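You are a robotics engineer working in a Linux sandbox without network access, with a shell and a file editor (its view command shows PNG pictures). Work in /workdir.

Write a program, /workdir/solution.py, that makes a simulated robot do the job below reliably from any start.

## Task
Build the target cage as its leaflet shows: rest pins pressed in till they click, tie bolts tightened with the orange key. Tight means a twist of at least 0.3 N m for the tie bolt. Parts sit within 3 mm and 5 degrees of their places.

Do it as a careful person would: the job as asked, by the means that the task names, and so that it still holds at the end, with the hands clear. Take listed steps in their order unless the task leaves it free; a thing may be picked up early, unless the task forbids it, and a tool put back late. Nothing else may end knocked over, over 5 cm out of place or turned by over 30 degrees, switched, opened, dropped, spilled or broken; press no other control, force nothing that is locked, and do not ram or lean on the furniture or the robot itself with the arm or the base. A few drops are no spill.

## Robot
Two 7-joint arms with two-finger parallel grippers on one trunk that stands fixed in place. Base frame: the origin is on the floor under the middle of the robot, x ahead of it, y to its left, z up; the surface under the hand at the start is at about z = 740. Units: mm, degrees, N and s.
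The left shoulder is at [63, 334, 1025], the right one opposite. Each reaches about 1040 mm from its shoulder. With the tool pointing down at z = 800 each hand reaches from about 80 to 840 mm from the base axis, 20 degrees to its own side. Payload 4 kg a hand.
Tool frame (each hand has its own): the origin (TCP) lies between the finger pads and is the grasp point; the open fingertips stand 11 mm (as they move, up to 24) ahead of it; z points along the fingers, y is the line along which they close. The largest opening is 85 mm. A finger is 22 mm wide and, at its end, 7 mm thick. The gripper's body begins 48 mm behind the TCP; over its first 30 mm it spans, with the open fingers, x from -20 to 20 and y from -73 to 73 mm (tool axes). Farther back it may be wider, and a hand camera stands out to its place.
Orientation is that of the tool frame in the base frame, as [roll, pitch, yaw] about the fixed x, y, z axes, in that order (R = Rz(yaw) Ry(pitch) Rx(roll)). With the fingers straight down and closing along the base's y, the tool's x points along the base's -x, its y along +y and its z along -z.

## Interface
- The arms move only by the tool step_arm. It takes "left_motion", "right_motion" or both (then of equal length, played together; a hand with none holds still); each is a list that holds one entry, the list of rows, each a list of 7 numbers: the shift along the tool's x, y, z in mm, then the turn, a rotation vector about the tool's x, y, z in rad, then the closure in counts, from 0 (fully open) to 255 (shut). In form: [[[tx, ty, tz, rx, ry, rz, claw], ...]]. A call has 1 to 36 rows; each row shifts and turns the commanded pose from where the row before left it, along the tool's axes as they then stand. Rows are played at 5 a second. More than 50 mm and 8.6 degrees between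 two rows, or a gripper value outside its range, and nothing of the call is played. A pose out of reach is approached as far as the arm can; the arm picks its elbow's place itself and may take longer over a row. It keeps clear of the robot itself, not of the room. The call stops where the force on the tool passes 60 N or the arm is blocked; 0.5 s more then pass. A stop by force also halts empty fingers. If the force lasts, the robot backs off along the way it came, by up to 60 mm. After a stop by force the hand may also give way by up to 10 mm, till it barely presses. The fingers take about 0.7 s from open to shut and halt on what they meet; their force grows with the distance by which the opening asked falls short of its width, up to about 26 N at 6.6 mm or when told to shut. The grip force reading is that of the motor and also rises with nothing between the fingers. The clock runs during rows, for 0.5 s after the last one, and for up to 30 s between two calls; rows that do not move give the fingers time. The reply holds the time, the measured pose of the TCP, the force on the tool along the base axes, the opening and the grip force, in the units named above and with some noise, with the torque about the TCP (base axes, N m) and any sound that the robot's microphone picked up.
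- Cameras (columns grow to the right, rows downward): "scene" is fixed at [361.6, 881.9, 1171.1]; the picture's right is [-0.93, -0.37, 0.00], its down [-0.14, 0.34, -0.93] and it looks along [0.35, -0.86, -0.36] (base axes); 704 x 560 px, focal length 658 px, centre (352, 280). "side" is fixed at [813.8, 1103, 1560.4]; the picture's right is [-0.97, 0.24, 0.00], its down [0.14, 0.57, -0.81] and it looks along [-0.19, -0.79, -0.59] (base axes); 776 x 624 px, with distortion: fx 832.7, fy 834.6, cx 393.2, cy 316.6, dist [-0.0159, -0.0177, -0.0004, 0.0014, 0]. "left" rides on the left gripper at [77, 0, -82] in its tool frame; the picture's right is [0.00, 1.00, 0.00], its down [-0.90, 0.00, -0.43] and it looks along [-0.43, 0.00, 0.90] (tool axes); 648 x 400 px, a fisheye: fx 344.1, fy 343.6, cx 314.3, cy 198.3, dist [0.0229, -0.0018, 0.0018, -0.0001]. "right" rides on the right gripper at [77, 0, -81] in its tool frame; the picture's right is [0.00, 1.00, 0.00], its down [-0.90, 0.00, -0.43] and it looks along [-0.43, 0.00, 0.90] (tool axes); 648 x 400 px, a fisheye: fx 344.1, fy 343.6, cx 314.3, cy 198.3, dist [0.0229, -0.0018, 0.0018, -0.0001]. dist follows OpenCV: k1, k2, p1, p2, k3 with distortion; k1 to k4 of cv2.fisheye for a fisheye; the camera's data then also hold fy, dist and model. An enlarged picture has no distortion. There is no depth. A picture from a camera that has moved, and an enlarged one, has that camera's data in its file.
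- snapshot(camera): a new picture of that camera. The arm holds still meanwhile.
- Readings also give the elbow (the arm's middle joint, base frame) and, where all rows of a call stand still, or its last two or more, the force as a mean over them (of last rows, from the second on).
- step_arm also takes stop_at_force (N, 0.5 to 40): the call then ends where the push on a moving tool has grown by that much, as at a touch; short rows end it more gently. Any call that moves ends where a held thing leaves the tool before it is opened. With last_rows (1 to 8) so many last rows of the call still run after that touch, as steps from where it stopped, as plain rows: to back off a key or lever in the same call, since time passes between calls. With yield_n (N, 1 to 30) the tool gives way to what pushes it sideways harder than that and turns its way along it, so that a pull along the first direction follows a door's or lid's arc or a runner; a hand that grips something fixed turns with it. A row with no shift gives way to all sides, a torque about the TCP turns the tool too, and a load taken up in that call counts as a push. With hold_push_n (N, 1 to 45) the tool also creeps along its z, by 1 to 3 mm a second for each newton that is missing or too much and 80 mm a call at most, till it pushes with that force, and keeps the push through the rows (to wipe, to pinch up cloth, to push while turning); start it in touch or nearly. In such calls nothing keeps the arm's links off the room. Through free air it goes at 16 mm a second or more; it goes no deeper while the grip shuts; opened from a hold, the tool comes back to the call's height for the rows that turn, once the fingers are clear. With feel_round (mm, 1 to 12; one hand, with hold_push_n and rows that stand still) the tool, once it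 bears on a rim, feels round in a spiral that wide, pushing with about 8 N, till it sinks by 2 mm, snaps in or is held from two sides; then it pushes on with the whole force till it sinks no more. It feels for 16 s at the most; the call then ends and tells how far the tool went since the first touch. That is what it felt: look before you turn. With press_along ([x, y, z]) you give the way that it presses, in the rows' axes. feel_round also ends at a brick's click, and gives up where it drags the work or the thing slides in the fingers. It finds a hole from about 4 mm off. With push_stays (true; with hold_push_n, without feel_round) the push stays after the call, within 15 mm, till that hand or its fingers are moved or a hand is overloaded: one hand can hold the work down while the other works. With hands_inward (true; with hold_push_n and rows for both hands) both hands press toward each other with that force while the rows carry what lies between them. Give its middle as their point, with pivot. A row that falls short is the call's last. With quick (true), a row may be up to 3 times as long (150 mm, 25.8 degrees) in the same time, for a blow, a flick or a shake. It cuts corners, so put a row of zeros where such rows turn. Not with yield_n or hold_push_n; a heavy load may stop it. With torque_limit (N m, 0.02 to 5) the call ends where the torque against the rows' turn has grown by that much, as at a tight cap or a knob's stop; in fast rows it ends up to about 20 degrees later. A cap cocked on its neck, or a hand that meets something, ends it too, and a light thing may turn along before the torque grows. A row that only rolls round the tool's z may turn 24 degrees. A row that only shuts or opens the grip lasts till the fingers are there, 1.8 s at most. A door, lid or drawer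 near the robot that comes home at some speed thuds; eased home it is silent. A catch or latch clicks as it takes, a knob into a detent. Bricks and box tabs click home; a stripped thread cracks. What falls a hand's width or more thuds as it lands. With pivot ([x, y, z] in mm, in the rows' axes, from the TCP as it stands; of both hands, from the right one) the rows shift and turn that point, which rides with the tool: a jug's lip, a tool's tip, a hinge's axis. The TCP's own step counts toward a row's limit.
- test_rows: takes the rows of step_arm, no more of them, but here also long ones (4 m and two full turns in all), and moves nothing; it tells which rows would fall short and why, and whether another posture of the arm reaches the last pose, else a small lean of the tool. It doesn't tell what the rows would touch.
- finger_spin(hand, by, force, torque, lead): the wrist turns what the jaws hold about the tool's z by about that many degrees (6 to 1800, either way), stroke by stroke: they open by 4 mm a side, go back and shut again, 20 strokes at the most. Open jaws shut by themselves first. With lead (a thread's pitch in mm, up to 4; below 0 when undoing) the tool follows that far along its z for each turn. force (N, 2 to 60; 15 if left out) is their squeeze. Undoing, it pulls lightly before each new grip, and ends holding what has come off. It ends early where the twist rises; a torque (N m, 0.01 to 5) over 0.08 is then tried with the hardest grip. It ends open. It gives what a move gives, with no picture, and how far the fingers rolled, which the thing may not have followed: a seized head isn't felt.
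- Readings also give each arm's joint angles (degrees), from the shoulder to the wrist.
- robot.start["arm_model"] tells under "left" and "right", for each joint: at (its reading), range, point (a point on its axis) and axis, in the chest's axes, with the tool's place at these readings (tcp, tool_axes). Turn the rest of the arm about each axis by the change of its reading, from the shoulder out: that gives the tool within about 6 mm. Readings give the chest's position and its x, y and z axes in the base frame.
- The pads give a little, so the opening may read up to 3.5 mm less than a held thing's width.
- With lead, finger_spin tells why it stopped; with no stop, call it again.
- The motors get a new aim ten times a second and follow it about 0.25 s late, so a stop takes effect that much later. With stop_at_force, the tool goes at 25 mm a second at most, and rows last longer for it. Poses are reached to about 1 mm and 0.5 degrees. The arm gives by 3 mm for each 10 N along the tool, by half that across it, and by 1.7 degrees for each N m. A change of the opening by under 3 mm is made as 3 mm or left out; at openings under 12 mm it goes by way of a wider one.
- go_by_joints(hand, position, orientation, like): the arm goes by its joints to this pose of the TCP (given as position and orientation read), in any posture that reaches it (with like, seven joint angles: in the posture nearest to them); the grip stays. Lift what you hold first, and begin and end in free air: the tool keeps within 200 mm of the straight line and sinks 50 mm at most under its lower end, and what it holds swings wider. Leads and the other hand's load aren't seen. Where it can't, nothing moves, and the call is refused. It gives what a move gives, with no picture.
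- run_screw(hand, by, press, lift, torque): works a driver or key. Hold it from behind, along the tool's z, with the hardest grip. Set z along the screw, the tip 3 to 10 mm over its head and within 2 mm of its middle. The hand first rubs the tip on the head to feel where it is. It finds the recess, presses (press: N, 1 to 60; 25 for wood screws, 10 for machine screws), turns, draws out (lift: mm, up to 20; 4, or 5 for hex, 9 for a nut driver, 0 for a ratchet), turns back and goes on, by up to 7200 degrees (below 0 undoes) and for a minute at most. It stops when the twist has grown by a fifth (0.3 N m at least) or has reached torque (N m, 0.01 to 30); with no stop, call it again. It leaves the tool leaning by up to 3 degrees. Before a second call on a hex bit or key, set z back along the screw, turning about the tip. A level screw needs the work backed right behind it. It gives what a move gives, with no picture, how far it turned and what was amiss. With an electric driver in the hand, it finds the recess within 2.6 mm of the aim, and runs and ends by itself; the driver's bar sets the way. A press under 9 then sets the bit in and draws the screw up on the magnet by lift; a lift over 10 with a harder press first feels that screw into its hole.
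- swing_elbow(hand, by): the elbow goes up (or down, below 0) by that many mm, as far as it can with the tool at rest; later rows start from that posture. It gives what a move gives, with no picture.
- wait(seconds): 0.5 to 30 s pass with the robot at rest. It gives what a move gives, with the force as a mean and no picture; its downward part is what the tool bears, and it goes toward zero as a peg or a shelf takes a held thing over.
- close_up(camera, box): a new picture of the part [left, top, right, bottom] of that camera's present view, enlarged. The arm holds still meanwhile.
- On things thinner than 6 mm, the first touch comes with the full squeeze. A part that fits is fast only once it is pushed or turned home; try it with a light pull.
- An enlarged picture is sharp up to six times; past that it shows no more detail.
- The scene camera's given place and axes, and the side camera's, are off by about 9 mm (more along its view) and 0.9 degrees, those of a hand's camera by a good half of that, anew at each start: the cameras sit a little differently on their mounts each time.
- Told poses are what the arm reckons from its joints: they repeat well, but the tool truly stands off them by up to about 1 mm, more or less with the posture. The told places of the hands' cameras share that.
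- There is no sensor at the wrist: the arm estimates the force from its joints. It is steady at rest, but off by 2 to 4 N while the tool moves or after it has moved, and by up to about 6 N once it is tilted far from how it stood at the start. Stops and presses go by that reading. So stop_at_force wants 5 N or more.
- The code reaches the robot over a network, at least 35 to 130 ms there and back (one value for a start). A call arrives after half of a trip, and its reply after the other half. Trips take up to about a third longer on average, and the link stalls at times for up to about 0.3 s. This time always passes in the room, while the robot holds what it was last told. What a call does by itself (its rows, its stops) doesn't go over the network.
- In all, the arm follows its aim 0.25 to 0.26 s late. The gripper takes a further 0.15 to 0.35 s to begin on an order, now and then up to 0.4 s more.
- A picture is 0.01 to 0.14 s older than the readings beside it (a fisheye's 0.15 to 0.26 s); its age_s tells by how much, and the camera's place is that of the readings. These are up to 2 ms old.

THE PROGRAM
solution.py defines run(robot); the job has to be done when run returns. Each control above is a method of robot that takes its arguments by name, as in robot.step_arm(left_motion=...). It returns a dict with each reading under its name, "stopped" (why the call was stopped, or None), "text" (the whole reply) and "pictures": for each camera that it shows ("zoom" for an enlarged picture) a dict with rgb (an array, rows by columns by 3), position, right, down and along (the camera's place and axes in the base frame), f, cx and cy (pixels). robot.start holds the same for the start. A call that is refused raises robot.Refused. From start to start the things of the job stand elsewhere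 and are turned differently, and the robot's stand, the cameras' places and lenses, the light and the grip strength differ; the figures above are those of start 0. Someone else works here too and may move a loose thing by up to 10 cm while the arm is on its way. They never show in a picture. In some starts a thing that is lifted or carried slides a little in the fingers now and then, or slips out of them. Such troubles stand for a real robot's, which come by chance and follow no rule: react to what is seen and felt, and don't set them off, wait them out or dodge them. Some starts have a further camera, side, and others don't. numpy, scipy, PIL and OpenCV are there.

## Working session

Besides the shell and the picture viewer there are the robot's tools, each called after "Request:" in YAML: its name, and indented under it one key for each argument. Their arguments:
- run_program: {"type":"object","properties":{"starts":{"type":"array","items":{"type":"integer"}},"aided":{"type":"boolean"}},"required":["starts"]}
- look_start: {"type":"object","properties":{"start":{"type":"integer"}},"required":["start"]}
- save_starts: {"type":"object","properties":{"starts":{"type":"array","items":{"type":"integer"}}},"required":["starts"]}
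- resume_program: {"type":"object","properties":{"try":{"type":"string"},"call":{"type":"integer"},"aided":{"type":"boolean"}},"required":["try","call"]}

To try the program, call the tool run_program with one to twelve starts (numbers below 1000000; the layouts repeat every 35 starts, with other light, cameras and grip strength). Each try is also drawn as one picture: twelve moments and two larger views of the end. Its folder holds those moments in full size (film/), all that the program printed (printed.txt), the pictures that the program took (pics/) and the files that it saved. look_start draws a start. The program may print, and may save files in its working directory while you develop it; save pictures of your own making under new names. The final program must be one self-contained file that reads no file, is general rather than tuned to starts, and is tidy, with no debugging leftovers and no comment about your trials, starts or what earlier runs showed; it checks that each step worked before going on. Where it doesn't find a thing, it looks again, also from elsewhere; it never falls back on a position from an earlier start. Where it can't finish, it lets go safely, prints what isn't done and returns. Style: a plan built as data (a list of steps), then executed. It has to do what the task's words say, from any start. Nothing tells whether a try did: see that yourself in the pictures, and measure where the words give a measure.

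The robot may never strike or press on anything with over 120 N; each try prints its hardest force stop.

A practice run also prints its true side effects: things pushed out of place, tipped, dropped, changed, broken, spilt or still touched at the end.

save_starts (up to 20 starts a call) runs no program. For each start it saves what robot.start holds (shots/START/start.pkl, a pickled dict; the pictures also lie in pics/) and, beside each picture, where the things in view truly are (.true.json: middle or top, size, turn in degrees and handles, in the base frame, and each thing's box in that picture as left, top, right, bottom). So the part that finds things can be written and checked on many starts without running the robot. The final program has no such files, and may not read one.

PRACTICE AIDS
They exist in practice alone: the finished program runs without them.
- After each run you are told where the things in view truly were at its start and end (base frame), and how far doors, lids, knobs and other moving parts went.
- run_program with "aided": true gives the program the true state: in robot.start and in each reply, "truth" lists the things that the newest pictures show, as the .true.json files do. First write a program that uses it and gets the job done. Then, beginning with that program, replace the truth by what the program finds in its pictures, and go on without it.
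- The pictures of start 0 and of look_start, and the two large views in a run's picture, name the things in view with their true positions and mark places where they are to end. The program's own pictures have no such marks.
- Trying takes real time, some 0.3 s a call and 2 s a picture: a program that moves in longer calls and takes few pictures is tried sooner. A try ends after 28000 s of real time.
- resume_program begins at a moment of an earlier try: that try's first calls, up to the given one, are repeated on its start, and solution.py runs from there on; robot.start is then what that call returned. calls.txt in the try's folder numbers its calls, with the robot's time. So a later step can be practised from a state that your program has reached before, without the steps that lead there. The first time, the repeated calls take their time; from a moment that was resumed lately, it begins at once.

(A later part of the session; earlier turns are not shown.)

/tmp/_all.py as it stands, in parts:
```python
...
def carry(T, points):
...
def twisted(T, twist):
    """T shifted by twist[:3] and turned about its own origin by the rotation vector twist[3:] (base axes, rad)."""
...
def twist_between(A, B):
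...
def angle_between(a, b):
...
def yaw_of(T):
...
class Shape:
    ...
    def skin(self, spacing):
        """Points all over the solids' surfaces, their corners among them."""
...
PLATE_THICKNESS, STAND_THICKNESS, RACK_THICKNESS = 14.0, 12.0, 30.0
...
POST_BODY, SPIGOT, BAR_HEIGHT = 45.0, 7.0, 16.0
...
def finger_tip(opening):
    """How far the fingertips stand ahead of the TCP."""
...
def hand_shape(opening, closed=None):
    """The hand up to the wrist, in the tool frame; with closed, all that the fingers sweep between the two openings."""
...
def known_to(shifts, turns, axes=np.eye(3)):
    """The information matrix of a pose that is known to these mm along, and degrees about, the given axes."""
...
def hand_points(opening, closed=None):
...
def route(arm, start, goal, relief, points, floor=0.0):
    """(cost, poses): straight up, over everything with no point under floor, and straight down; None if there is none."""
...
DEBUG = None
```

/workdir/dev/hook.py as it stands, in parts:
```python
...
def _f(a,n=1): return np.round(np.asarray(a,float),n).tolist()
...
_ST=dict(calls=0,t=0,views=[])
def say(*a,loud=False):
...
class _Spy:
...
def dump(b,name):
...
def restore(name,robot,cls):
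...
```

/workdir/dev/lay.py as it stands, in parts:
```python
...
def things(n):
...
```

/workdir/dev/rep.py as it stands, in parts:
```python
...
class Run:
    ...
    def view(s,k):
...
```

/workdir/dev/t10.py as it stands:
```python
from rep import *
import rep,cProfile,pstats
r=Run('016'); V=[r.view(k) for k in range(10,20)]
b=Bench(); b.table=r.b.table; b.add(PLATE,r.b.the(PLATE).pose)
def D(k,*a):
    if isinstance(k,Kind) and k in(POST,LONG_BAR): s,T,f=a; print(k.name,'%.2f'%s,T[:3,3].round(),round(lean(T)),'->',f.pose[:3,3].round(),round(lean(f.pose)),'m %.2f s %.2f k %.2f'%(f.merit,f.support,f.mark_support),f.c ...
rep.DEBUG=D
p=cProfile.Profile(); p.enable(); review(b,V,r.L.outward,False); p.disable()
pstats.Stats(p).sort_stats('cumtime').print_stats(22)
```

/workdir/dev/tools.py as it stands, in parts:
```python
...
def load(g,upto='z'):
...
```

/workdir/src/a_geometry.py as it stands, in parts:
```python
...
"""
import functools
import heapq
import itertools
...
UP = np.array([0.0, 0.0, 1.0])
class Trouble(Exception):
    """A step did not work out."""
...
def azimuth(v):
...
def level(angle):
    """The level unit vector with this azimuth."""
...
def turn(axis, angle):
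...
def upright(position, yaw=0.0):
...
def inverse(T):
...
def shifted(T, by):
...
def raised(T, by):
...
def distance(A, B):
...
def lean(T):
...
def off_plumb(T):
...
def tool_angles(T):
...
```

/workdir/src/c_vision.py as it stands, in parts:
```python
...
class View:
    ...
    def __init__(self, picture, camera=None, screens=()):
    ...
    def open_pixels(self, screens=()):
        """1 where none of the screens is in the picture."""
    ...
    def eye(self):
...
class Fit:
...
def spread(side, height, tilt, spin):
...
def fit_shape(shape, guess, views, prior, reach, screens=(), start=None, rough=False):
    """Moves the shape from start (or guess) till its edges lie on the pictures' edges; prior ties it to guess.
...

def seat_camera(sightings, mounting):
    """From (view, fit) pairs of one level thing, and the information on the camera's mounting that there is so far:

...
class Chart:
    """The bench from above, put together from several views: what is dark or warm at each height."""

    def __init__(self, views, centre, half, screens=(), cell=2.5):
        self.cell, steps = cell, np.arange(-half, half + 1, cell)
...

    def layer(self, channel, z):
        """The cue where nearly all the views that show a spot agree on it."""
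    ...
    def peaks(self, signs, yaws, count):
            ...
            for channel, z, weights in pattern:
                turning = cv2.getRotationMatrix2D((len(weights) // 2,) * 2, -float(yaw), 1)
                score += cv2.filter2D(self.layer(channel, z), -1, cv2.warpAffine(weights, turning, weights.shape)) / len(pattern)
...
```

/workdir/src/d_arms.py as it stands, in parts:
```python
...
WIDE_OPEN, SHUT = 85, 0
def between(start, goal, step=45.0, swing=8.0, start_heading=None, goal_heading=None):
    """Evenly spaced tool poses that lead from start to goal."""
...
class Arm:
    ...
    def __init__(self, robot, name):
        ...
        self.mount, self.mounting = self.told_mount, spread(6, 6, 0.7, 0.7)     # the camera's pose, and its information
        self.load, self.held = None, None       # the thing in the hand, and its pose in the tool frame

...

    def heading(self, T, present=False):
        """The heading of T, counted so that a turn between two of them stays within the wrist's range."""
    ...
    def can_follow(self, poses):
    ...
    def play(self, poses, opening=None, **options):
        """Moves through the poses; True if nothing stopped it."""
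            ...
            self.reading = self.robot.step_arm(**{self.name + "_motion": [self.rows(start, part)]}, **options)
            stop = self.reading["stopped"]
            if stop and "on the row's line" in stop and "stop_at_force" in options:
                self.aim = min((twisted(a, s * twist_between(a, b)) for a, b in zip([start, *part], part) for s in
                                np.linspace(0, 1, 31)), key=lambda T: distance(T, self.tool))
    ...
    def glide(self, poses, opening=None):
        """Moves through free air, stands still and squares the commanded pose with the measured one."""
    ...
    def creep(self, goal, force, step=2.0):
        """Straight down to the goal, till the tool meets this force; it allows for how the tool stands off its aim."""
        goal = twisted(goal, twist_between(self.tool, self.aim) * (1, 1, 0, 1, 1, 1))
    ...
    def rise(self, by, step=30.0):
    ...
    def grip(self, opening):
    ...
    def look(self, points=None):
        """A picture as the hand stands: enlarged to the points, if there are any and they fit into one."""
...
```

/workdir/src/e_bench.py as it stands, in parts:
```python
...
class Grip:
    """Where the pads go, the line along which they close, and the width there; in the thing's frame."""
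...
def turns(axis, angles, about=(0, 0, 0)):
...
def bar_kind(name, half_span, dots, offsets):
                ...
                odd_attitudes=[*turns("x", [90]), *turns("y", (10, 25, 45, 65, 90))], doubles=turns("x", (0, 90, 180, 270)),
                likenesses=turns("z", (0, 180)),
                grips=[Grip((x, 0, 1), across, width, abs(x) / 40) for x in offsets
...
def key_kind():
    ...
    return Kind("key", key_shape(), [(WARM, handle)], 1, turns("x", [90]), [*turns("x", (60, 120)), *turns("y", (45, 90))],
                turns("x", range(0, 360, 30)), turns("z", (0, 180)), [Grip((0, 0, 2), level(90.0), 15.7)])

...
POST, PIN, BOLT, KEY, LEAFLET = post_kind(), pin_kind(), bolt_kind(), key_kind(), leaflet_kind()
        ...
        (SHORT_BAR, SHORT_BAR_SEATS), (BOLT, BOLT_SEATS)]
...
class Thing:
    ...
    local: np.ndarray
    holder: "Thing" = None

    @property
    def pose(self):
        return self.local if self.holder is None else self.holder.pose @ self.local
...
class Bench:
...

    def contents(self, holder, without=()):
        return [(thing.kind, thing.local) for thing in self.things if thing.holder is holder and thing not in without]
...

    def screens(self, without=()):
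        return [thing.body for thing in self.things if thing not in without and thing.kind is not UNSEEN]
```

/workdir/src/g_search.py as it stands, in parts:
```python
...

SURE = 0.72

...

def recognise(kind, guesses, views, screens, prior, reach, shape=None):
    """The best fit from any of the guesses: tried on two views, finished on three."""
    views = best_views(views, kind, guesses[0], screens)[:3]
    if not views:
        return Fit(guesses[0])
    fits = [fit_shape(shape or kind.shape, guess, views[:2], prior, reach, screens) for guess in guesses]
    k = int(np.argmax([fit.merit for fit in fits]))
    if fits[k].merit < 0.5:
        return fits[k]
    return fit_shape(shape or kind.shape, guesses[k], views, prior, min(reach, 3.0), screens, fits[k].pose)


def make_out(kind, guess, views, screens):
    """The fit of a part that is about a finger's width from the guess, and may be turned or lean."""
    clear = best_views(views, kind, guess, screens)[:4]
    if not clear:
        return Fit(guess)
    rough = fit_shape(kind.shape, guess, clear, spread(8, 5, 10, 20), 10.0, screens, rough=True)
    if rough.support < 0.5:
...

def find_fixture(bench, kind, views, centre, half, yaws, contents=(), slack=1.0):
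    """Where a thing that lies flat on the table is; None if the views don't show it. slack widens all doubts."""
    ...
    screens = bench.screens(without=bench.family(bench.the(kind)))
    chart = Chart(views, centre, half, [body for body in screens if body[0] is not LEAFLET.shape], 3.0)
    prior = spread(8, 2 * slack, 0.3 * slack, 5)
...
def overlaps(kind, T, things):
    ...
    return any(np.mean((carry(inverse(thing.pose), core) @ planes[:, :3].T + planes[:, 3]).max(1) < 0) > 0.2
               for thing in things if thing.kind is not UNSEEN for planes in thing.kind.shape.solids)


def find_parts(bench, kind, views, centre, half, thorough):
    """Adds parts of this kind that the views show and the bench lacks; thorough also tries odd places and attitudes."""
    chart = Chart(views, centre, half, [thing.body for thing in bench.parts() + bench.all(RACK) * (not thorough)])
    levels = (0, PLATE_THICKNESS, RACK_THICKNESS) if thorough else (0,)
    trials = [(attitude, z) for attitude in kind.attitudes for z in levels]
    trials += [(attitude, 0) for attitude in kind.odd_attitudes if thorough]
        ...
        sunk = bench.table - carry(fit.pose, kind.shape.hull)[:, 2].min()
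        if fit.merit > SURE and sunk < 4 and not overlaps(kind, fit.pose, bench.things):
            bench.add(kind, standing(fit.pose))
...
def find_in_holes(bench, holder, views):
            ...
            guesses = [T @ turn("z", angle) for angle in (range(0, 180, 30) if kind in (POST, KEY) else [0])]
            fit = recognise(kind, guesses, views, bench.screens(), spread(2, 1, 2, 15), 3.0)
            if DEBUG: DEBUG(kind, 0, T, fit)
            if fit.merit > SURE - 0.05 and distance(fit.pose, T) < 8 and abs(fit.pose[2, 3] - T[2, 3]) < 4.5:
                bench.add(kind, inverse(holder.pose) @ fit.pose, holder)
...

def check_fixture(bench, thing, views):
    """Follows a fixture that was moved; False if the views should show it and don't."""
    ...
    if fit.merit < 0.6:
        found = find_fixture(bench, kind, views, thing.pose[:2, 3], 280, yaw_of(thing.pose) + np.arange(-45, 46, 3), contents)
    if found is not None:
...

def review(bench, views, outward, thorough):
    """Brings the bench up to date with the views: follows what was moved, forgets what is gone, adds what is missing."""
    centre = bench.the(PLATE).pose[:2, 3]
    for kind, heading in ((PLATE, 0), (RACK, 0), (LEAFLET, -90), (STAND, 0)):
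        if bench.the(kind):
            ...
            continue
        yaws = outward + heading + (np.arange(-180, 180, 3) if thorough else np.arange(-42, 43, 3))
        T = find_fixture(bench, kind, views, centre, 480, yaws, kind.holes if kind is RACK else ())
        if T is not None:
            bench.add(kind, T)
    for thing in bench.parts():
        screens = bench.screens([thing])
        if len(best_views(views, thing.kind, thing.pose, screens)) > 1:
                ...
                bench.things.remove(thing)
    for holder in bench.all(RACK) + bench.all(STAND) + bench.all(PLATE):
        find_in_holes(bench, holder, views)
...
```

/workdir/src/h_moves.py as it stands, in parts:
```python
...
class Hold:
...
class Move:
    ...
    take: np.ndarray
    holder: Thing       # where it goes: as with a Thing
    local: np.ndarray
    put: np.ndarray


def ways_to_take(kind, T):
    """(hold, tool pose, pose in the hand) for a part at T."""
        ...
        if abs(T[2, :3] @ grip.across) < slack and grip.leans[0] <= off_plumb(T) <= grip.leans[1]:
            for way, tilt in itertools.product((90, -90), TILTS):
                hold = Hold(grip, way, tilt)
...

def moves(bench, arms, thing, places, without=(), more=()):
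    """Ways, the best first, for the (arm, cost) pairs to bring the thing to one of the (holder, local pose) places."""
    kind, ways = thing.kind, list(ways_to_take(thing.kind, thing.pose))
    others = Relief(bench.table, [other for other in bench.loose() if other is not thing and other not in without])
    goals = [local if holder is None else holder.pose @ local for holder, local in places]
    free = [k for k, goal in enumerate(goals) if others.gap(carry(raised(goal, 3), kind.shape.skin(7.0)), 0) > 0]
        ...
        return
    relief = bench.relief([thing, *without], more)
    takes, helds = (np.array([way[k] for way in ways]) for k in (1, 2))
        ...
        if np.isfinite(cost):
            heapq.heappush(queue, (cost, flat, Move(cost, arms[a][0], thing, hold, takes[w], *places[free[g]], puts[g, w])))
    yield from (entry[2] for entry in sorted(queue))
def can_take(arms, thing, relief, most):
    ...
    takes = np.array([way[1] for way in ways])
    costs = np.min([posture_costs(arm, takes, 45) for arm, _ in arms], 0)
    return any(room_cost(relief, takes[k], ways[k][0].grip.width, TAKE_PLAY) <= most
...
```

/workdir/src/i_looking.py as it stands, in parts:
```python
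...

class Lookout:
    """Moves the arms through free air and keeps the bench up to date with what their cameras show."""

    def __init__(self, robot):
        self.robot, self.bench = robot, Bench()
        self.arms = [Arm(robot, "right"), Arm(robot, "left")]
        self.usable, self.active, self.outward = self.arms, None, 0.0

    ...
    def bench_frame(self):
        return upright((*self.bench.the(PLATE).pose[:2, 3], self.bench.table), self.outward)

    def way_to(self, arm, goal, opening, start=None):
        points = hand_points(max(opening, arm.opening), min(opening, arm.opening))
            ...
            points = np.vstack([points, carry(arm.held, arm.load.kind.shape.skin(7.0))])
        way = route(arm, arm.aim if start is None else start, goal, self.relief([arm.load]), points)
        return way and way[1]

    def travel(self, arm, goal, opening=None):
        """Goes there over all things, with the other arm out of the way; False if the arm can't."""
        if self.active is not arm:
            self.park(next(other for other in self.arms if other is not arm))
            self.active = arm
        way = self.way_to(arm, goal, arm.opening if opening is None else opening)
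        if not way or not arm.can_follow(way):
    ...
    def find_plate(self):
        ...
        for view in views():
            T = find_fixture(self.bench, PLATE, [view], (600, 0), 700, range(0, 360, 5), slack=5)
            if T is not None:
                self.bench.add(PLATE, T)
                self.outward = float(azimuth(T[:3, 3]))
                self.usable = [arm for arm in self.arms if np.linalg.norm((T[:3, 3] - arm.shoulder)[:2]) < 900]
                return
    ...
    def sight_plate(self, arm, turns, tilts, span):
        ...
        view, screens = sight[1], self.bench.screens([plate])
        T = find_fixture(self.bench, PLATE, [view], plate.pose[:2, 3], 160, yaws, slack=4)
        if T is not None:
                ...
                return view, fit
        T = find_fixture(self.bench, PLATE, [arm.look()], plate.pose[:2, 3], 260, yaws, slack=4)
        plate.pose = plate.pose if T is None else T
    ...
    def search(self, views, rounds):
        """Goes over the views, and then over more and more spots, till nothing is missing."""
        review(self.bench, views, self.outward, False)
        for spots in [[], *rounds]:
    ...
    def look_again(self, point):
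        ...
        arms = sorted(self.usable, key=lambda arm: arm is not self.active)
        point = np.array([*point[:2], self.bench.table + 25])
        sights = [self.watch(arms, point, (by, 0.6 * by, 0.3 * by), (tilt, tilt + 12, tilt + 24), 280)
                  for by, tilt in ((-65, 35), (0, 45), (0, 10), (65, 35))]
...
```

```bash
cd /workdir && cat > dev/ed.py <<'E'
def sub(f,a,b,n=1):
    f='/workdir/src/'+f if '/' not in f else f
    s=open(f).read(); assert s.count(a)>=1,(f,a); open(f,'w').write(s.replace(a,b) if n==0 else s.replace(a,b,n))
def cut(f,a,b,new):
    f='/workdir/src/'+f if '/' not in f else f
    s=open(f).read(); i=s.index(a); j=s.index(b,i) if b else len(s); open(f,'w').write(s[:i]+new+s[j:])
E
cd dev && python3 - <<'E'
from ed import *
c='c_vision.py'
sub(c,'def seat_camera','''def fit_apart(shape, guess, views, prior, reach, screens):
    """As fit_shape, but view by view, since no two views agree to a hair; the results are then joined."""
    fits = [fit_shape(shape, guess, [view], prior, reach, screens) for view in views]
    doubt, information, pull = np.linalg.inv(spread(0.8, 0.8, 0.5, 0.5)), np.zeros((6, 6)), np.zeros(6)
    for fit in fits:
        trust = np.linalg.inv(np.eye(6) + fit.information @ doubt) * fit.merit ** 2
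        information += trust @ fit.information
        pull += trust @ (fit.information + prior) @ twist_between(guess, fit.pose)
    shares = [fit.count / max(fit.support, 0.01) + 1e-6 for fit in fits]
    support, marks = np.average([(fit.support, fit.mark_support) for fit in fits], 0, shares)
    return Fit(twisted(guess, np.linalg.solve(information + prior, pull)), support, marks, sum(fit.count for fit in fits))


def seat_camera''')
cut(c,'    def __init__(self, views, centre, half','    def layer','''    def __init__(self, views, frame, halves, screens=(), cell=2.5):
        """It reaches by halves along the x and y of frame."""
        steps = np.meshgrid(*(np.arange(-half, half + 1, cell) for half in halves), [0.0])
        self.cell, self.yaw, self.grid = cell, yaw_of(frame), carry(frame, np.concatenate(steps, -1))[..., :2]
        self.views = [(view, view.open_pixels(screens)) for view in views]
        self.layers = {}

''')
sub(c,'-float(yaw), 1)','float(self.yaw - yaw), 1)')
g='g_search.py'
cut(g,'def recognise','def make_out','''def recognise(kind, guesses, views, screens, prior, reach, shape=None):
    """The best fit from any of the guesses: tried on two views, finished on three."""
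    views, shape = best_views(views, kind, guesses[0], screens)[:3], shape or kind.shape
    if not views:
        return Fit(guesses[0])
    fits = [fit_apart(shape, guess, views[:2], prior, reach, screens) for guess in guesses]
    most = max(fit.count for fit in fits) + 1
    best = max(fits, key=lambda fit: fit.merit + 0.4 * fit.count / most)
    return best if best.merit < 0.5 or len(views) < 2 else fit_apart(shape, best.pose, views, prior, 2.5, screens)


''')
sub(g,'''    if not clear:
        return Fit(guess)
    rough''','''    sights = np.array([view.eye - guess[:3, 3] for view in clear])
    if not clear or angle_between(sights, sights[0]).max() < 12:
        return Fit(guess)
    rough''')
sub(g,'def find_fixture(bench, kind, views, centre, half, yaws','def find_fixture(bench, kind, views, frame, halves, yaws')
sub(g,'Chart(views, centre, half,','Chart(views, frame, halves,',0)
sub(g,'def find_parts(bench, kind, views, centre, half, thorough)','def find_parts(bench, kind, views, frame, halves, thorough)')
sub(g,'views, thing.pose[:2, 3], 280,','views, thing.pose, (280, 280),')
sub(g,'def review(bench, views, outward, thorough)','def review(bench, views, frame, thorough)')
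sub(g,'    centre = bench.the(PLATE).pose[:2, 3]\n','')
sub(g,'yaws = outward + heading','yaws = yaw_of(frame) + heading')
sub(g,'views, centre, 480,','views, frame, WORK_AREA,',0)
sub(g,'SURE = 0.72','SURE = 0.75\nWORK_AREA = (330, 480)')
i='i_looking.py'
sub(i,'[view], (600, 0), 700,','[view], pose((550, -100, 0)), (450, 750),')
sub(i,'plate.pose[:2, 3], 160,','plate.pose, (170, 130),')
sub(i,'plate.pose[:2, 3], 260,','plate.pose, (260, 220),')
sub(i,'review(self.bench, views, self.outward,','review(self.bench, views, self.bench_frame(),',0)
sub('e_bench.py','likenesses=turns("z", (0, 180)),','likenesses=[spin @ flip for spin in turns("z", (0, 180)) for flip in turns("x", (0, 180))],')
E
sed -i 's/review(b,V,r.L.outward,False)/review(b,V,r.L.bench_frame(),False)/; s/if isinstance(k,Kind) and k in(POST,LONG_BAR):/if isinstance(k,Kind) and a[2].merit>.5:/' t10.py; python3 t10.py | cut -c1-150 | grep -v "^$" | head -60
```

```text
key 0.00 [ 573. -158.  829.] 0 -> [ 573. -158.  829.] 0 m 0.87 s 0.88 k 0.86 390
rest pin 0.00 [ 505. -205.  802.] 0 -> [ 505. -205.  802.] 0 m 0.86 s 0.89 k 0.80 237
rest pin 0.00 [ 503. -161.  802.] 0 -> [ 503. -161.  802.] 1 m 0.76 s 0.81 k 0.65 232
rest pin 0.00 [ 501. -117.  802.] 0 -> [ 501. -117.  802.] 1 m 0.94 s 0.95 k 0.91 286
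tie bolt 0.00 [ 655. -185.  884.] 0 -> [ 655. -186.  884.] 0 m 0.92 s 0.93 k 0.92 547
tie bolt 0.00 [ 651. -122.  884.] 0 -> [ 651. -122.  884.] 0 m 0.89 s 0.91 k 0.83 500
tie bolt 0.00 [ 715. -182.  884.] 0 -> [ 715. -183.  884.] 1 m 0.94 s 0.95 k 0.92 477
tie bolt 0.00 [ 711. -119.  884.] 0 -> [ 712. -118.  884.] 0 m 0.94 s 0.94 k 0.95 416
long bar 0.72 [570.  23. 747.] 0 -> [570.  23. 748.] 3 m 0.88 s 0.92 k 0.82 974
long bar 0.67 [511.  45. 747.] 0 -> [511.  43. 748.] 1 m 0.99 s 0.99 k 1.00 993
short bar 0.73 [629.   2. 747.] 0 -> [626.   2. 747.] 2 m 0.96 s 0.94 k 1.00 587
short bar 0.73 [507. 205. 747.] 0 -> [504. 205. 746.] 0 m 0.98 s 0.98 k 1.00 630
post 0.63 [847. 260. 750.] 90 -> [843. 257. 749.] 90 m 0.92 s 0.90 k 0.95 540
post 0.61 [816. -30. 769.] 0 -> [818. -29. 768.] 0 m 0.80 s 0.80 k 0.78 442
post 0.59 [756. 180. 750.] 90 -> [757. 180. 753.] 83 m 0.90 s 0.85 k 0.98 426
post 0.55 [623. 187. 769.] 0 -> [622. 187. 769.] 0 m 0.85 s 0.90 k 0.77 332
post 0.55 [684. 348. 750.] 90 -> [685. 351. 750.] 91 m 0.87 s 0.85 k 0.92 463
post 0.54 [691. 188. 769.] 0 -> [691. 187. 768.] 1 m 0.73 s 0.86 k 0.48 447
post 0.53 [530. 334. 769.] 0 -> [530. 335. 769.] 1 m 0.75 s 0.79 k 0.69 454
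post 0.50 [844. 355. 769.] 0 -> [849. 358. 767.] 1 m 0.77 s 0.76 k 0.79 455
post 0.24 [829. 349. 769.] 0 -> [848. 357. 768.] 1 m 0.80 s 0.82 k 0.78 412
post 0.20 [689. 173. 769.] 0 -> [691. 187. 770.] 1 m 0.82 s 0.87 k 0.73 430
[  16|  16|t163|c101|v28] review 10 False {}
         8197337 function calls (8194155 primitive calls) in 15.580 seconds
   Ordered by: cumulative time
   List reduced from 346 to 22 due to restriction <22>
   ncalls  tottime  percall  cumtime  percall filename:lineno(function)
        1    0.000    0.000   15.607   15.607 <string>:22(review)
        1    0.000    0.000   15.607   15.607 /tmp/_all.py:1278(review)
      486    0.385    0.001   11.412    0.023 /tmp/_all.py:540(fit_shape)
       49    0.001    0.000    9.763    0.199 /tmp/_all.py:1164(recognise)
      217    0.014    0.000    9.362    0.043 /tmp/_all.py:571(fit_apart)
        3    0.001    0.000    7.489    2.496 /tmp/_all.py:1218(find_parts)
       26    0.001    0.000    5.980    0.230 /tmp/_all.py:1175(make_out)
     2783    0.919    0.000    5.328    0.002 /tmp/_all.py:478(match_edges)
        3    0.001    0.000    5.174    1.725 /tmp/_all.py:1246(find_in_holes)
     2783    0.299    0.000    3.243    0.001 /tmp/_all.py:450(visible_edges)
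        8    0.093    0.012    2.967    0.371 /tmp/_all.py:654(peaks)
    18118    1.100    0.000    2.889    0.000 /tmp/_all.py:433(hidden)
        3    0.001    0.000    2.838    0.946 /tmp/_all.py:1195(find_fixture)
      456    1.942    0.004    1.942    0.004 {filter2D}
    11132    0.385    0.000    1.933    0.000 /tmp/_all.py:400(rays)
   292714    1.481    0.000    1.481    0.000 {method 'reduce' of 'numpy.ufunc' objects}
    13150    0.216    0.000    1.240    0.000 /tmp/_all.py:392(project)
     8349    0.011    0.000    1.121    0.000 /tmp/_all.py:492(<genexpr>)
    26894    0.557    0.000    1.111    0.000 /tmp/_all.py:425(passes_near)
     7405    0.288    0.000    0.919    0.000 /tmp/_all.py:81(twist_between)
```

```bash
cd /workdir/dev && python3 - <<'E'
from ed import *
sub('g_search.py','SURE = 0.75','SURE = 0.66')
sub('g_search.py','''    levels = (0, PLATE_THICKNESS, RACK_THICKNESS) if thorough else (0,)
''','''    bars = {round(thing.pose[2, 3] + BAR_HEIGHT / 2 - bench.table) for thing in bench.cage() if thing.kind is LONG_BAR}
    levels = (0, PLATE_THICKNESS, RACK_THICKNESS, *bars) if thorough else (0,)
''')
cut('g_search.py','    for thing in bench.parts():\n        screens = bench.screens([thing])','    for holder in bench.all(RACK) +','''    confirmed = []
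    for thing in sorted(bench.parts(), key=lambda thing: -thing.pose[2, 3]):
        screens = bench.screens([thing])
        covered = thing.seated and (thing.kind is PIN or any(rests_on(other, thing) for other in confirmed))
        if not covered and len(best_views(views, thing.kind, thing.pose, screens)) > 1:
            fit = recognise(thing.kind, [thing.pose], views, screens, spread(2, 1.5, 2, 8), 3.0)
            if DEBUG: DEBUG("check", thing.kind.name, thing.pose[:3, 3], fit.merit, distance(fit.pose, thing.pose))
            if fit.merit < SURE - 0.12 or distance(fit.pose, thing.pose) > 5:
                bench.things.remove(thing)
                continue
        confirmed += [thing] * thing.seated
''')
sub('g_search.py','def check_fixture','''def rests_on(upper, lower):
    """Whether one part of the cage is stacked over the other."""
    low, high = (carry(thing.local, thing.kind.shape.hull) for thing in (lower, upper))
    return high[:, 2].max() > low[:, 2].max() + 5 and np.all(low.min(0)[:2] < high.max(0)[:2]) and \\
        np.all(high.min(0)[:2] < low.max(0)[:2])


def check_fixture''')
sub('g_search.py','''            fit = recognise(kind, guesses, views, bench.screens(), spread(2, 1, 2, 15), 3.0)''','''            fit = recognise(kind, guesses, views, bench.screens(), spread(2, 1.5, 2, 15), 3.0)''')
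sub('g_search.py','if fit.merit > SURE - 0.05 and','if fit.merit > SURE and')
e='e_bench.py'
sub(e,'''    holder: "Thing" = None
''','''    holder: "Thing" = None
    seated: bool = False        # seen from close by to be home in the cage
    tight: bool = False
''')
sub(e,'''    def contents(self''','''    def cage(self):
        return [thing for thing in self.parts() if thing.holder is self.the(PLATE)]

    def contents(self''')
sub(e,'[Grip((0, 0, 2), level(90.0), 15.7)])','\n                [Grip((0, 0, 2), level(90.0), 15.7), Grip((0, 0, 0), level(0.0), 59.6, 1.0, (20, 90))])')
sub(e,'turns("z", (0, 180)), \n','turns("z", (0, 180)),\n')
sub(e,'''    def screens(self, without=()):
        return [thing.body for thing in self.things if thing not in without and thing.kind is not UNSEEN]''','''    def screens(self, without=()):
        return [thing.body for thing in self.things if thing not in without]''')
sub('g_search.py','for thing in things if thing.kind is not UNSEEN for planes','for thing in things for planes')
h='h_moves.py'
sub(h,'def ways_to_take(kind, T):','def ways_to_take(kind, T, tilts=TILTS):')
sub(h,'itertools.product((90, -90), TILTS)','itertools.product((90, -90), tilts)')
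sub(h,'def moves(bench, arms, thing, places, without=(), more=()):','def moves(bench, arms, thing, places, without=(), tilts=TILTS):')
sub(h,'list(ways_to_take(thing.kind, thing.pose))\n    others','list(ways_to_take(thing.kind, thing.pose, tilts))\n    others')
sub(h,'    goals = [local if holder is None else holder.pose @ local for holder, local in places]','    goals = [pose_of(place) for place in places]')
sub(h,'bench.relief([thing, *without], more)','bench.relief([thing, *without])')
sub(h,'''    holder: Thing       # where it goes: as with a Thing
    local: np.ndarray
''','''    place: tuple
''')
sub(h,'*places[free[g]]','places[free[g]]')
sub(h,'def ways_to_take','''def pose_of(place):
    """A place is a holder and a pose that counts from it, or None and a pose in the base frame."""
    holder, local = place
    return local if holder is None else holder.pose @ local


def ways_to_take''')
sub(h,'to one of the (holder, local pose) places','to one of the places')
i='i_looking.py'
sub(i,'''        way = route(arm, arm.aim if start is None else start, goal, self.relief([arm.load]), points)
        return way and way[1]''','''        way = route(arm, arm.aim, goal, self.relief([arm.load]), points, self.bench.table + LOWEST_TRAVEL)
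        return way and way[1]''')
sub(i,'def way_to(self, arm, goal, opening, start=None):','def way_to(self, arm, goal, opening):')
sub(i,'\n\n\nclass Lookout','\nLOWEST_TRAVEL = 68.0\n\n\nclass Lookout')
sub(i,'''        if self.active is not arm:
            self.park(next(other for other in self.arms if other is not arm))
            self.active = arm
        way''','''        self.call_on(arm)
        way''')
sub(i,'    def travel(','''    def call_on(self, arm):
        if self.active is not arm:
            self.park(next(other for other in self.arms if other is not arm))
            self.active = arm

    def travel(''')
sub(i,'''        point = np.array([*point[:2], self.bench.table + 25])
''','''        x, y, _ = carry(inverse(self.bench_frame()), point)
        point = carry(self.bench_frame(), (min(x, 110), y, 25))
''')
sub(i,'''        return upright((*self.bench.the(PLATE).pose[:2, 3], self.bench.table), self.outward)''','''        """On the table where the plate first stood, x pointing away from the robot."""
        return upright((*self.home[:2, 3], self.bench.table), azimuth(self.home[:3, 3]))''')
sub(i,'self.usable, self.active, self.outward = self.arms, None, 0.0','self.usable, self.active, self.home = self.arms, None, None')
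sub(i,'''                self.bench.add(PLATE, T)
                self.outward = float(azimuth(T[:3, 3]))
''','''                self.home = self.bench.add(PLATE, T).pose
''')
sub('d_arms.py','''            stop = self.reading["stopped"]
''','''            stop = self.reading["stopped"]
            self.heard += str(self.reading.get("heard") or "")
''')
sub('d_arms.py','''        self.load, self.held = None, None ''','''        self.heard = ""
        self.load, self.held = None, None ''')
sub('d_arms.py','''        """Straight down to the goal, till''','''        """Straight down or up to the goal, till''')
E
cat > ../src/j_handling.py <<'E'


# ---------------------------------------------------------------- taking and putting

TOUCH, FIRM_PUSH, PIN_PUSH = 7.0, 12.0, 28.0
SIGHT_HEIGHT = 14.0
FEELERS = [(0, 0), (1.2, 0), (-1.2, 0), (0, 1.2), (0, -1.2)]
HOME_WITHIN = 2.5


def around(kind, T, margin=8.0):
    """Points that a picture has to take in to show the thing."""
    return np.vstack([carry(T, kind.shape.hull[::3]) + margin * np.array(way) for way in itertools.product((1, -1), repeat=3)])


def hover_over(kind, T, tool):
    """The tool lifted clear of the part, which it then sees between its fingers."""
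    top, tips = carry(T, kind.shape.hull)[:, 2].max(), carry(tool, hand_shape(30).hull)[:, 2].min()
    return raised(tool, np.clip(top + 14 - tips, 32, 70))


def differ(A, B, mm, degrees):
    return distance(A, B) > mm or np.degrees(np.linalg.norm(twist_between(A, B)[3:])) > degrees


class Handler(Lookout):
    """Takes parts and puts them in places, with a look before each and a look after."""

    def __init__(self, robot):
        super().__init__(robot)
        self.focus, self.bad_takes = None, []

    def go(self, arm, goal, opening=None):
        if not self.travel(arm, goal, opening):
            raise Trouble(f"the {arm.name} arm can't get there")

    def can_do(self, move):
        """Whether the arm can follow the whole move from where it is."""
        arm, kind, goal, width = move.arm, move.thing.kind, pose_of(move.place), move.hold.grip.width
        if any(arm is other and not differ(move.take, T, 12, 14) for other, T in self.bad_takes):
            return False
        hover, relief = hover_over(kind, move.thing.pose, move.take), self.relief([move.thing])
        sight = raised(move.put, entry_depth(relief, kind, goal) + SIGHT_HEIGHT)
        points = np.vstack([hand_points(width), carry(inverse(move.put) @ goal, kind.shape.skin(7.0))])
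        onward = route(arm, move.take, sight, relief, points, self.bench.table + LOWEST_TRAVEL)
        way = onward and self.way_to(arm, hover, width + TAKE_PLAY)
        if not way:
            return False
        self.call_on(arm)
        return arm.can_follow([*way, move.take, *onward[1], move.put])

    def study(self, arm, points, holder, without):
        """Pictures of the points and of the holder, whose pose is brought up to date; gives them and that pose as seen."""
        views = [arm.look(points)]
        if arm.load:
            self.fit_load(arm, views[0])
        if holder is None:
            return views, np.eye(4)
        views.append(arm.look(carry(holder.pose, holder.kind.shape.hull)))
        shape = assembly(holder.kind, self.bench.contents(holder, [without]))
        screens = self.bench.screens([other for other in self.bench.family(holder) if other is not without])
        fit = fit_shape(shape, holder.pose, views, spread(3, 0.7, 0.25, 2), 4.0, screens)
        if DEBUG: DEBUG("holder", holder.kind.name, fit.merit, fit.count, fit.pose[:3, 3] - holder.pose[:3, 3], yaw_of(fit.pose), lean(fit.pose))
        if fit.merit < 0.55:
            raise Trouble(f"the {holder.kind.name} is not where it was")
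        holder.pose = upright((*fit.pose[:2, 3], holder.pose[2, 3]), yaw_of(fit.pose))
        return views, fit.pose

    def fit_load(self, arm, view):
        """Finds how the thing sits in the fingers; it may have slid or swung between the pads."""
        thing, tool = arm.load, view.screens[0][1]
        pivot = pose((0, 0, finger_tip(arm.opening) - 8))

        def best(swings, slides, reach):
            prior = known_to((reach / 2, 0.3, reach / 2), (0.7, reach, 0.7), tool[:3, :3])
            guesses = [tool @ pose((x, 0, z)) @ pivot @ turn("y", swing) @ inverse(pivot) @ arm.held
                       for swing in swings for x, z in slides]
            return max((fit_shape(thing.kind.shape, guess, [view], prior, reach) for guess in guesses), key=lambda f: f.merit)

        fit = best([0], [(0, 0)], 3.0)
        for swings, slides in (((0, -5, 5), (0, -5, 5)), (range(-60, 61, 10), (0, -8, 8, -16, 16))):
            if fit.merit < (0.78 if len(slides) < 4 else 0.6):
                fit = max(fit, best(swings, list(itertools.product(slides, slides[:3])), 4.0), key=lambda f: f.merit)
        if DEBUG: DEBUG("load", thing.kind.name, fit.merit, fit.count, twist_between(arm.held, inverse(tool) @ fit.pose) * (1, 1, 1, 57.3, 57.3, 57.3))
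        if fit.merit > 0.5:
            arm.held = inverse(tool) @ fit.pose
        thing.pose = tool @ arm.held

    def grasp(self, move):
        """Shuts the fingers on the thing. False if a close look shows that it lies otherwise than the move supposed."""
        arm, thing, hold = move.arm, move.thing, move.hold
        kind, width, self.focus = thing.kind, hold.grip.width, thing.pose[:3, 3]
        self.go(arm, hover_over(kind, thing.pose, move.take), width + TAKE_PLAY)
        view, screens = arm.look(around(kind, thing.pose)), self.bench.screens([thing])
        prior = spread(2.5, 1.0, 2, 8)
        fit = fit_shape(kind.shape, thing.pose, [view], prior, 4.0, screens)
        if fit.merit < 0.85 and kind is POST:
            fit = recognise(kind, [fit.pose @ double for double in kind.doubles], [view], screens, prior, 3.0)
        if DEBUG: DEBUG("take", kind.name, arm.name, hold.tilt, fit.merit, fit.count, twist_between(thing.pose, fit.pose) * (1, 1, 1, 57.3, 57.3, 57.3))
        if fit.merit < 0.6:
            self.bench.things.remove(thing)
            raise Trouble(f"the {kind.name} is not where it was")
        thing.pose = standing(fit.pose)
        take = hold.tool(kind, thing.pose)
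        if take is None or differ(take, move.take, 6, 14) or \
                room_cost(self.relief([thing]), take, width, TAKE_PLAY) == np.inf:
            return False
        self.bad_takes.append((arm, take))
        arm.glide(between(arm.aim, raised(take, arm.aim[2, 3] - take[2, 3])))
        arm.creep(take, TOUCH + 1, 4.0)
        if arm.tool[2, 3] > take[2, 3] + 3:
            raise Trouble(f"something is in the way of the fingers at the {kind.name}")
        arm.grip(SHUT)
        if DEBUG: DEBUG("grip", arm.opening, arm.tool[:3, 3] - take[:3, 3])
        if not -3.6 < arm.opening - width < 2.0:
            raise Trouble(f"the fingers did not get the {kind.name}")
        self.bad_takes.pop()
        arm.load, arm.held = thing, hold.held(thing.pose, arm.tool)
        return True

    def take(self, move):
        if not self.grasp(move):
            return False
        arm, thing = move.arm, move.thing
        depth = entry_depth(self.relief([thing]), thing.kind, thing.pose)
        thing.local, thing.holder, thing.seated = thing.pose, None, False
        if not arm.creep(raised(arm.tool, depth + 5), 20, 5.0):
            raise Trouble(f"the {thing.kind.name} does not come away: {arm.reading['stopped']}")
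        return True

    def can_put(self, arm, place, relief):
        tool = pose_of(place) @ inverse(arm.held)
        return np.isfinite(posture_costs(arm, tool[None], 30)[0] + room_cost(relief, tool, arm.opening, RELEASE_PLAY))

    def hover_with(self, arm, places):
        """Brings what the arm holds over the first of the places that it can; gives that place."""
        relief = self.relief([arm.load])
        for place in itertools.islice((place for place in places if self.can_put(arm, place, relief)), 8):
            entry = entry_depth(relief, arm.load.kind, pose_of(place))
            sight = raised(pose_of(place) @ inverse(arm.held), entry + SIGHT_HEIGHT)
            if not differ(sight, arm.aim, 20, 12):
                arm.glide(between(arm.aim, sight, 10, 3))
            elif not self.travel(arm, sight):
                continue
            return place, entry
        raise Trouble(f"the {arm.load.kind.name} can't be brought to its place as it sits in the fingers")

    def put(self, arm, places):
        """Sets what the arm holds down in one of the places, the first if it can, and lets go."""
        thing, misses = arm.load, 0
        for _ in range(7):
            (holder, local), entry = self.hover_with(arm, places)
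            self.focus = arm.tool[:3, 3]
            _, seen = self.study(arm, around(thing.kind, arm.tool @ arm.held), holder, thing)
            tool = seen @ local @ inverse(arm.held)
            if differ(raised(tool, entry + SIGHT_HEIGHT), arm.tool, 8, 2.5) or \
                    not self.can_put(arm, (holder, local), self.relief([thing])):
                continue
            if self.lower(arm, tool, entry, PIN_PUSH if thing.kind is PIN and holder and holder.kind is PLATE else None):
                thing.holder, thing.local = holder, local
                self.let_go(arm)
                return self.inspect(arm, thing, local)
            arm.creep(raised(tool, entry + SIGHT_HEIGHT), 20, 5.0)
            misses += 1
            if misses == 3:
                break
        raise Trouble(f"the {thing.kind.name} does not go into its place")

    def lower(self, arm, tool, entry, push):
        """Feels for the way down to this tool pose, round about it if need be; push is the force that ends the way."""
        height, arm.heard = entry, ""
        for x, y in FEELERS:
            target = shifted(tool, carry(turn("z", tool_angles(tool)[0]), (x, y, 0)))
            arm.glide(between(arm.aim, raised(target, height + 3), 8))
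            arm.creep(raised(target, -3), TOUCH, 2.0 if height < 30 else 3.0)
            height = first = arm.tool[2, 3] - tool[2, 3]
            if height < entry - 2.5 and (push or height > 1.5):
                arm.creep(raised(target, -3), push or FIRM_PUSH)
                height = arm.tool[2, 3] - tool[2, 3]
            if DEBUG: DEBUG("lower", (x, y), entry, first, height, arm.tool[:2, 3] - target[:2, 3], arm.force, arm.heard)
            if not arm.holds():
                raise Trouble(f"the {arm.load.kind.name} has left the fingers")
            if height < HOME_WITHIN:
                return True
        return False

    def let_go(self, arm):
        thing, arm.load = arm.load, None
        arm.play([raised(arm.aim, max(0.0, arm.tool[2, 3] - arm.aim[2, 3]))])
        arm.grip(arm.opening + RELEASE_PLAY + 0.5)
        arm.glide(between(arm.aim, hover_over(thing.kind, thing.pose, arm.aim), 15))

    def inspect(self, arm, thing, local):
        """Looks whether the thing is home at this pose in its holder; if it is not, it counts as loose."""
        kind, holder = thing.kind, thing.holder
        views, seen = self.study(arm, around(kind, thing.pose), holder, thing)
        fits = [fit_shape(kind.shape, raised(seen @ local, z), views[:1], spread(1.5, 2.5, 3, 8), 3.5,
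                          self.bench.screens([thing])) for z in (0, 6)]
        fit = max(fits, key=lambda fit: fit.merit)
        error = twist_between(seen @ local, fit.pose)
        if DEBUG: DEBUG("inspect", kind.name, fit.merit, fit.count, error * (1, 1, 1, 57.3, 57.3, 57.3))
        if fit.merit < 0.55:
            self.bench.things.remove(thing)
            raise Trouble(f"the {kind.name} is not where it was put")
        thing.local = inverse(seen) @ fit.pose
        if holder is not None and holder.kind is PLATE:
            snapped = kind is PIN and "snap" in arm.heard
            thing.seated = snapped or not differ(thing.local @ turn("z", -np.degrees(error[5]) * (kind in (PIN, BOLT))),
                                                 local, HOME_WITHIN, 4.5)
        if thing.seated:
            thing.local = local
        elif holder is None or distance(thing.local, local) > (6 if kind is PIN else 4) or (holder.kind is PLATE and kind is not PIN):
            thing.local, thing.holder = standing(thing.pose), None

    def carry_out(self, move, places):
        if self.take(move):
            self.put(move.arm, [move.place, *places])

    def aside(self, thing):
        """Where the thing can wait: lists of places, the better list first."""
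        return [places for places in (free_holes(self.bench, thing.kind), free_spots(self.bench, thing)) if places]

    def free_hand(self, arm):
        """After a trouble: lays aside what the arm still holds, and lifts the hand clear."""
        thing = arm.load
        if thing and not arm.holds():
            self.focus, arm.load = arm.tool[:3, 3], None
            self.bench.things.remove(thing)
        for places in self.aside(thing) if arm.load else ():
            thing.pose = arm.tool @ arm.held
            with contextlib.suppress(Trouble):
                return self.put(arm, places)
            if not arm.holds():
                return self.free_hand(arm)
        if arm.load:
            self.set_down(arm)
        if arm.asked_opening == SHUT:
            arm.grip(min(max(arm.opening, 20) + TAKE_PLAY, WIDE_OPEN))
        arm.rise(40)

    def set_down(self, arm):
        """The last resort: lowers what the arm holds onto a free spot in whatever way it hangs, and lets go."""
        thing = arm.load
        thing.pose = arm.tool @ arm.held
        for place in free_spots(self.bench, thing)[::2]:
            T = shifted(thing.pose, pose_of(place)[:3, 3] - middle_of(thing.kind, thing.pose))
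            tool = raised(T @ inverse(arm.held), entry_depth(self.relief([thing]), thing.kind, T))
            with contextlib.suppress(Trouble):
                if self.travel(arm, raised(tool, 20)):
                    break
        arm.creep(raised(arm.aim, self.bench.table - arm.aim[2, 3]), TOUCH, 3.0)
        self.focus, thing.pose = arm.tool[:3, 3], arm.tool @ arm.held
        self.let_go(arm)
        self.bench.things.remove(thing)
E
cat > ../src/k_building.py <<'E'


# ---------------------------------------------------------------- building the cage

class Builder(Handler):
    """Chooses the moves that bring each part to its seat."""

    def arm_costs(self):
        return [(arm, 0.0 if arm is self.active else 0.5) for arm in self.usable]

    def options(self, things, places, count=25, **more):
        found = [move for thing in things
                 for move in itertools.islice(moves(self.bench, self.arm_costs(), thing, places, **more), count)]
        return sorted(found, key=lambda move: move.cost)

    def leads_on(self, move, places):
        """Whether the thing can go on to one of the places from where the move leaves it."""
        there = Thing(move.thing.kind, *move.place[::-1])
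        onward = next(moves(self.bench, self.arm_costs(), there, places, [move.thing]), None)
        return onward is not None and onward.cost < 4

    def via(self, thing, stops, good):
        """The best move of the thing to one of the stops that is good."""
        verdicts = {}
        for move in self.options([thing], stops, 400):
            key = move.place[1].round().tobytes()
            if key not in verdicts and len(verdicts) < 30:
                verdicts[key] = good(move)
            if verdicts.get(key) and self.can_do(move):
                return move
        return None

    def move_toward(self, things, places):
        """(move, its places): straight there, else to a stop where the thing can be taken afresh; None if there is none."""
        move = next(filter(self.can_do, self.options(things, places)[:60]), None)
        if move:
            return move, places
        holes = free_holes(self.bench, things[0].kind)
        for stage, thing in itertools.product(range(3), things):
            stops = free_spots(self.bench, thing) if stage else holes
            if stage < 2 or (holes and off_plumb(thing.pose) > 20):
                move = self.via(thing, stops, lambda move: self.leads_on(move, holes if stage == 2 else places))
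                if move:
                    return move, stops
        return None

    def move_aside(self, thing):
        """(move, its places) to where the thing can still be taken when the cage has grown; None if there is none."""
        plate = self.bench.the(PLATE)
        cage = [Thing(kind, seat, plate) for kind, seats in CAGE[:-1] for seat in seats]
        relief = self.bench.relief([thing], cage)
        for stops in self.aside(thing):
            move = self.via(thing, stops, lambda move: can_take(self.usable, Thing(thing.kind, *move.place[::-1]), relief, 0.3))
            if move:
                return move, stops
        return None

    def clear_round(self, points, spare):
        """A move aside of the loose part that is nearest to any of the points."""
        def gap(thing):
            return np.linalg.norm((carry(thing.pose, thing.kind.shape.skin(7.0))[:, None] - points)[..., :2], axis=-1).min()

        near = sorted((thing for thing in self.bench.loose() if thing not in spare and gap(thing) < 90), key=gap)
        return next(filter(None, map(self.move_aside, near)), None)

    def hemmed_in(self, kind, seat):
        """The loose parts that could no longer be taken with a part in this seat."""
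        newcomer, loose = Thing(kind, seat, self.bench.the(PLATE)), self.bench.loose()
        before, after = self.bench.relief(loose), self.bench.relief(loose, [newcomer])
        return [thing for thing in loose if distance(thing.pose, newcomer.pose) < 250 and
                not can_take(self.usable, thing, after, 0.3) and can_take(self.usable, thing, before, 0.3)]

    def next_move(self, kind, seat):
        """(move, its places) that brings a part to the seat, or nearer to it, or clears the way."""
        plate = self.bench.the(PLATE)
        places, parts = places_at(plate, kind, seat), [thing for thing in self.bench.loose() if thing.kind is kind]
        if not parts:
            raise Trouble(f"no loose {kind.name} is left")
        hemmed = self.hemmed_in(kind, seat)
        own = [thing for thing in hemmed if thing.kind is kind]
        choices = [functools.partial(self.move_aside, thing) for thing in hemmed if thing not in own[:1]]
        choices += [functools.partial(self.move_toward, own[:1], places), functools.partial(self.move_aside, *own[:1])] * bool(own)
        choices += [functools.partial(self.move_toward, parts, places),
                    functools.partial(self.clear_round, np.array([thing.pose[:3, 3] for thing in parts] +
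                                                                 [pose_of(places[0])[:3, 3]]), [])]
        for choice in choices:
            if found := choice():
                return found
        raise Trouble(f"there is no way to bring a {kind.name} to its seat")

    def is_seated(self, kind, seat):
        thing = self.bench.occupant(self.bench.the(PLATE), seat)
        return thing is not None and thing.seated

    def install(self, kind, seat):
        """One more move toward having a part home in the seat."""
        plate = self.bench.the(PLATE)
        thing, places = self.bench.occupant(plate, seat), places_at(plate, kind, seat)
        if thing is None:
            return self.carry_out(*self.next_move(kind, seat))
        local = min((local for _, local in places), key=lambda T: np.linalg.norm(twist_between(T, thing.local)[3:]))
        move = next(filter(self.can_do, self.options([thing], [(plate, local)])), None)
        if move is None:
            raise Trouble(f"the {kind.name} in the cage is out of reach")
        move.arm.heard = ""
        if kind is not PIN:
            self.go(move.arm, hover_over(kind, thing.pose, move.take), move.hold.grip.width + TAKE_PLAY)
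        elif self.grasp(move):
            move.arm.creep(raised(move.arm.tool, local[2, 3] - thing.local[2, 3] - 4), PIN_PUSH)
            self.let_go(move.arm)
        return self.inspect(move.arm, thing, local)
E
python3 - <<'E'
from ed import *
sub('a_geometry.py','import functools\n','import contextlib\nimport functools\n')
sub('h_moves.py','''for arm, _ in arms], 0)''','''for arm in arms], 0)''')
sub('d_arms.py','''    def heading(self''','''    def holds(self):
        return self.load is not None and self.asked_opening == SHUT and self.opening > 3

    def heading(self''')
E
cat > e9.py <<'E'
def run(robot):
    robot=_Spy(robot)
    b=restore(RESUME,robot,Builder) if RESUME else Builder(robot)
    try:
        if not RESUME: b.survey()
        plate=b.bench.the(PLATE)
        for kind,seats in CAGE:
            for seat in sorted(seats,key=lambda s:-np.linalg.norm((plate.pose@s)[:2,3])):
                for k in range(6):
                    if b.is_seated(kind,seat): break
                    dump(b,f'ck{_ST["calls"]}.pkl'); say('STEP',kind.name,_f(seat[:3,3],0))
                    try: b.install(kind,seat)
                    except Trouble as t:
                        say('TROUBLE',t,loud=True); b.free_hand(b.active); b.look_again(b.focus)
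                else: raise Trouble('too many')
        dump(b,f'ck{_ST["calls"]}.pkl')
    except Trouble as t: say('GIVE UP',t,loud=True)
    finally: dump(b,'bench.pkl'); say('end',loud=True)
RESUME=None
E
cat > mock.py <<'E'
"""Planner mock: no vision, no physics."""
from rep import *
import rep
def truth_bench(n):
    b=Bench(); T=lay.things(n); return b,T
E
python3 -c "
import lay,collections
for n in range(35):
    T=lay.things(n); print(n,dict(collections.Counter(t['name'].split()[0] for t in T)), end='; ')
"
```

```text
0 {'cage': 1, 'hexagon': 8, 'long': 2, 'short': 2, 'tie': 3}; 1 {'cage': 1, 'hexagon': 8, 'long': 2, 'short': 2, 'tie': 3}; 2 {'cage': 1, 'hexagon': 8, 'long': 2, 'short': 2, 'tie': 3}; 3 {'cage': 1, 'hexagon': 8, 'long': 2, 'short': 2, 'tie': 3}; 4 {'cage': 1, 'hexagon': 8, 'long': 2, 'short': 2, 'tie': 3}; 5 {'cage': 1, 'hexagon': 8, 'long': 2, 'short': 2, 'tie': 3}; 6 {'cage': 1, 'hexagon': 8, 'long': 2, 'short': 2, 'tie': 3}; 7 {'cage': 1, 'hexagon': 8, 'long': 2, 'short': 2, 'tie': 3}; 8 {'cage': 1, 'hexagon': 8, 'long': 2, 'short': 2, 'tie': 3}; 9 {'cage': 1, 'hexagon': 8, 'long': 2, 'short': 2, 'tie': 3}; 10 {'cage': 1, 'hexagon': 8, 'long': 2, 'short': 2, 'tie': 3}; 11 {'cage': 1, 'hexagon': 8, 'long': 2, 'short': 2, 'tie': 3}; 12 {'cage': 1, 'hexagon': 8, 'long': 2, 'short': 2, 'tie': 3}; 13 {'cage': 1, 'hexagon': 8, 'long': 2, 'short': 2, 'tie': 3}; 14 {'cage': 1, 'hexagon': 8, 'long': 2, 'short': 2, 'tie': 3}; 15 {'cage': 1, 'hexagon': 8, 'long': 2, 'short': 2, 'tie': 3}; 16 {'cage': 1, 'hexagon': 8, 'long': 2, 'short': 2, 'tie': 3}; 17 {'cage': 1, 'hexagon': 8, 'long': 2, 'short': 2, 'tie': 3}; 18 {'cage': 1, 'hexagon': 8, 'long': 2, 'short': 2, 'tie': 3}; 19 {'cage': 1, 'hexagon': 8, 'long': 2, 'short': 2, 'tie': 3}; 20 {'cage': 1,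 'hexagon': 8, 'long': 2, 'short': 2, 'tie': 3}; 21 {'cage': 1, 'hexagon': 8, 'long': 2, 'short': 2, 'tie': 3}; 22 {'cage': 1, 'hexagon': 8, 'long': 2, 'short': 2, 'tie': 3}; 23 {'cage': 1, 'hexagon': 8, 'long': 2, 'short': 2, 'tie': 3}; 24 {'cage': 1, 'hexagon': 8, 'long': 2, 'short': 2, 'tie': 3}; 25 {'cage': 1, 'hexagon': 8, 'long': 2, 'short': 2, 'tie': 3}; 26 {'cage': 1, 'hexagon': 8, 'long': 2, 'short': 2, 'tie': 3}; 27 {'cage': 1, 'hexagon': 8, 'long': 2, 'short': 2, 'tie': 3}; 28 {'cage': 1, 'hexagon': 8, 'long': 2, 'short': 2, 'tie': 3}; 29 {'cage': 1, 'hexagon': 8, 'long': 2, 'short': 2, 'tie': 3}; 30 {'cage': 1, 'hexagon': 8, 'long': 2, 'short': 2, 'tie': 3}; 31 {'cage': 1, 'hexagon': 8, 'long': 2, 'short': 2, 'tie': 3}; 32 {'cage': 1, 'hexagon': 8, 'long': 2, 'short': 2, 'tie': 3}; 33 {'cage': 1, 'hexagon': 8, 'long': 2, 'short': 2, 'tie': 3}; 34 {'cage': 1, 'hexagon': 8, 'long': 2, 'short': 2, 'tie': 3}; 
```

```bash
cd /workdir && cat > dev/b.sh <<'E'
#!/bin/bash
cd /workdir; cat src/*.py dev/hook.py dev/$1.py > solution.py
if [ -n "$2" ]; then sed -i "s#^RESUME=None#RESUME='/workdir/runs/$2'#" solution.py; fi
python3 -c "
OFFLINE=1
exec(open('solution.py').read())"; python3 -m pyflakes solution.py 2>/dev/null | head
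E
chmod +x dev/b.sh; dev/b.sh e9
```

```text
(no output)
```

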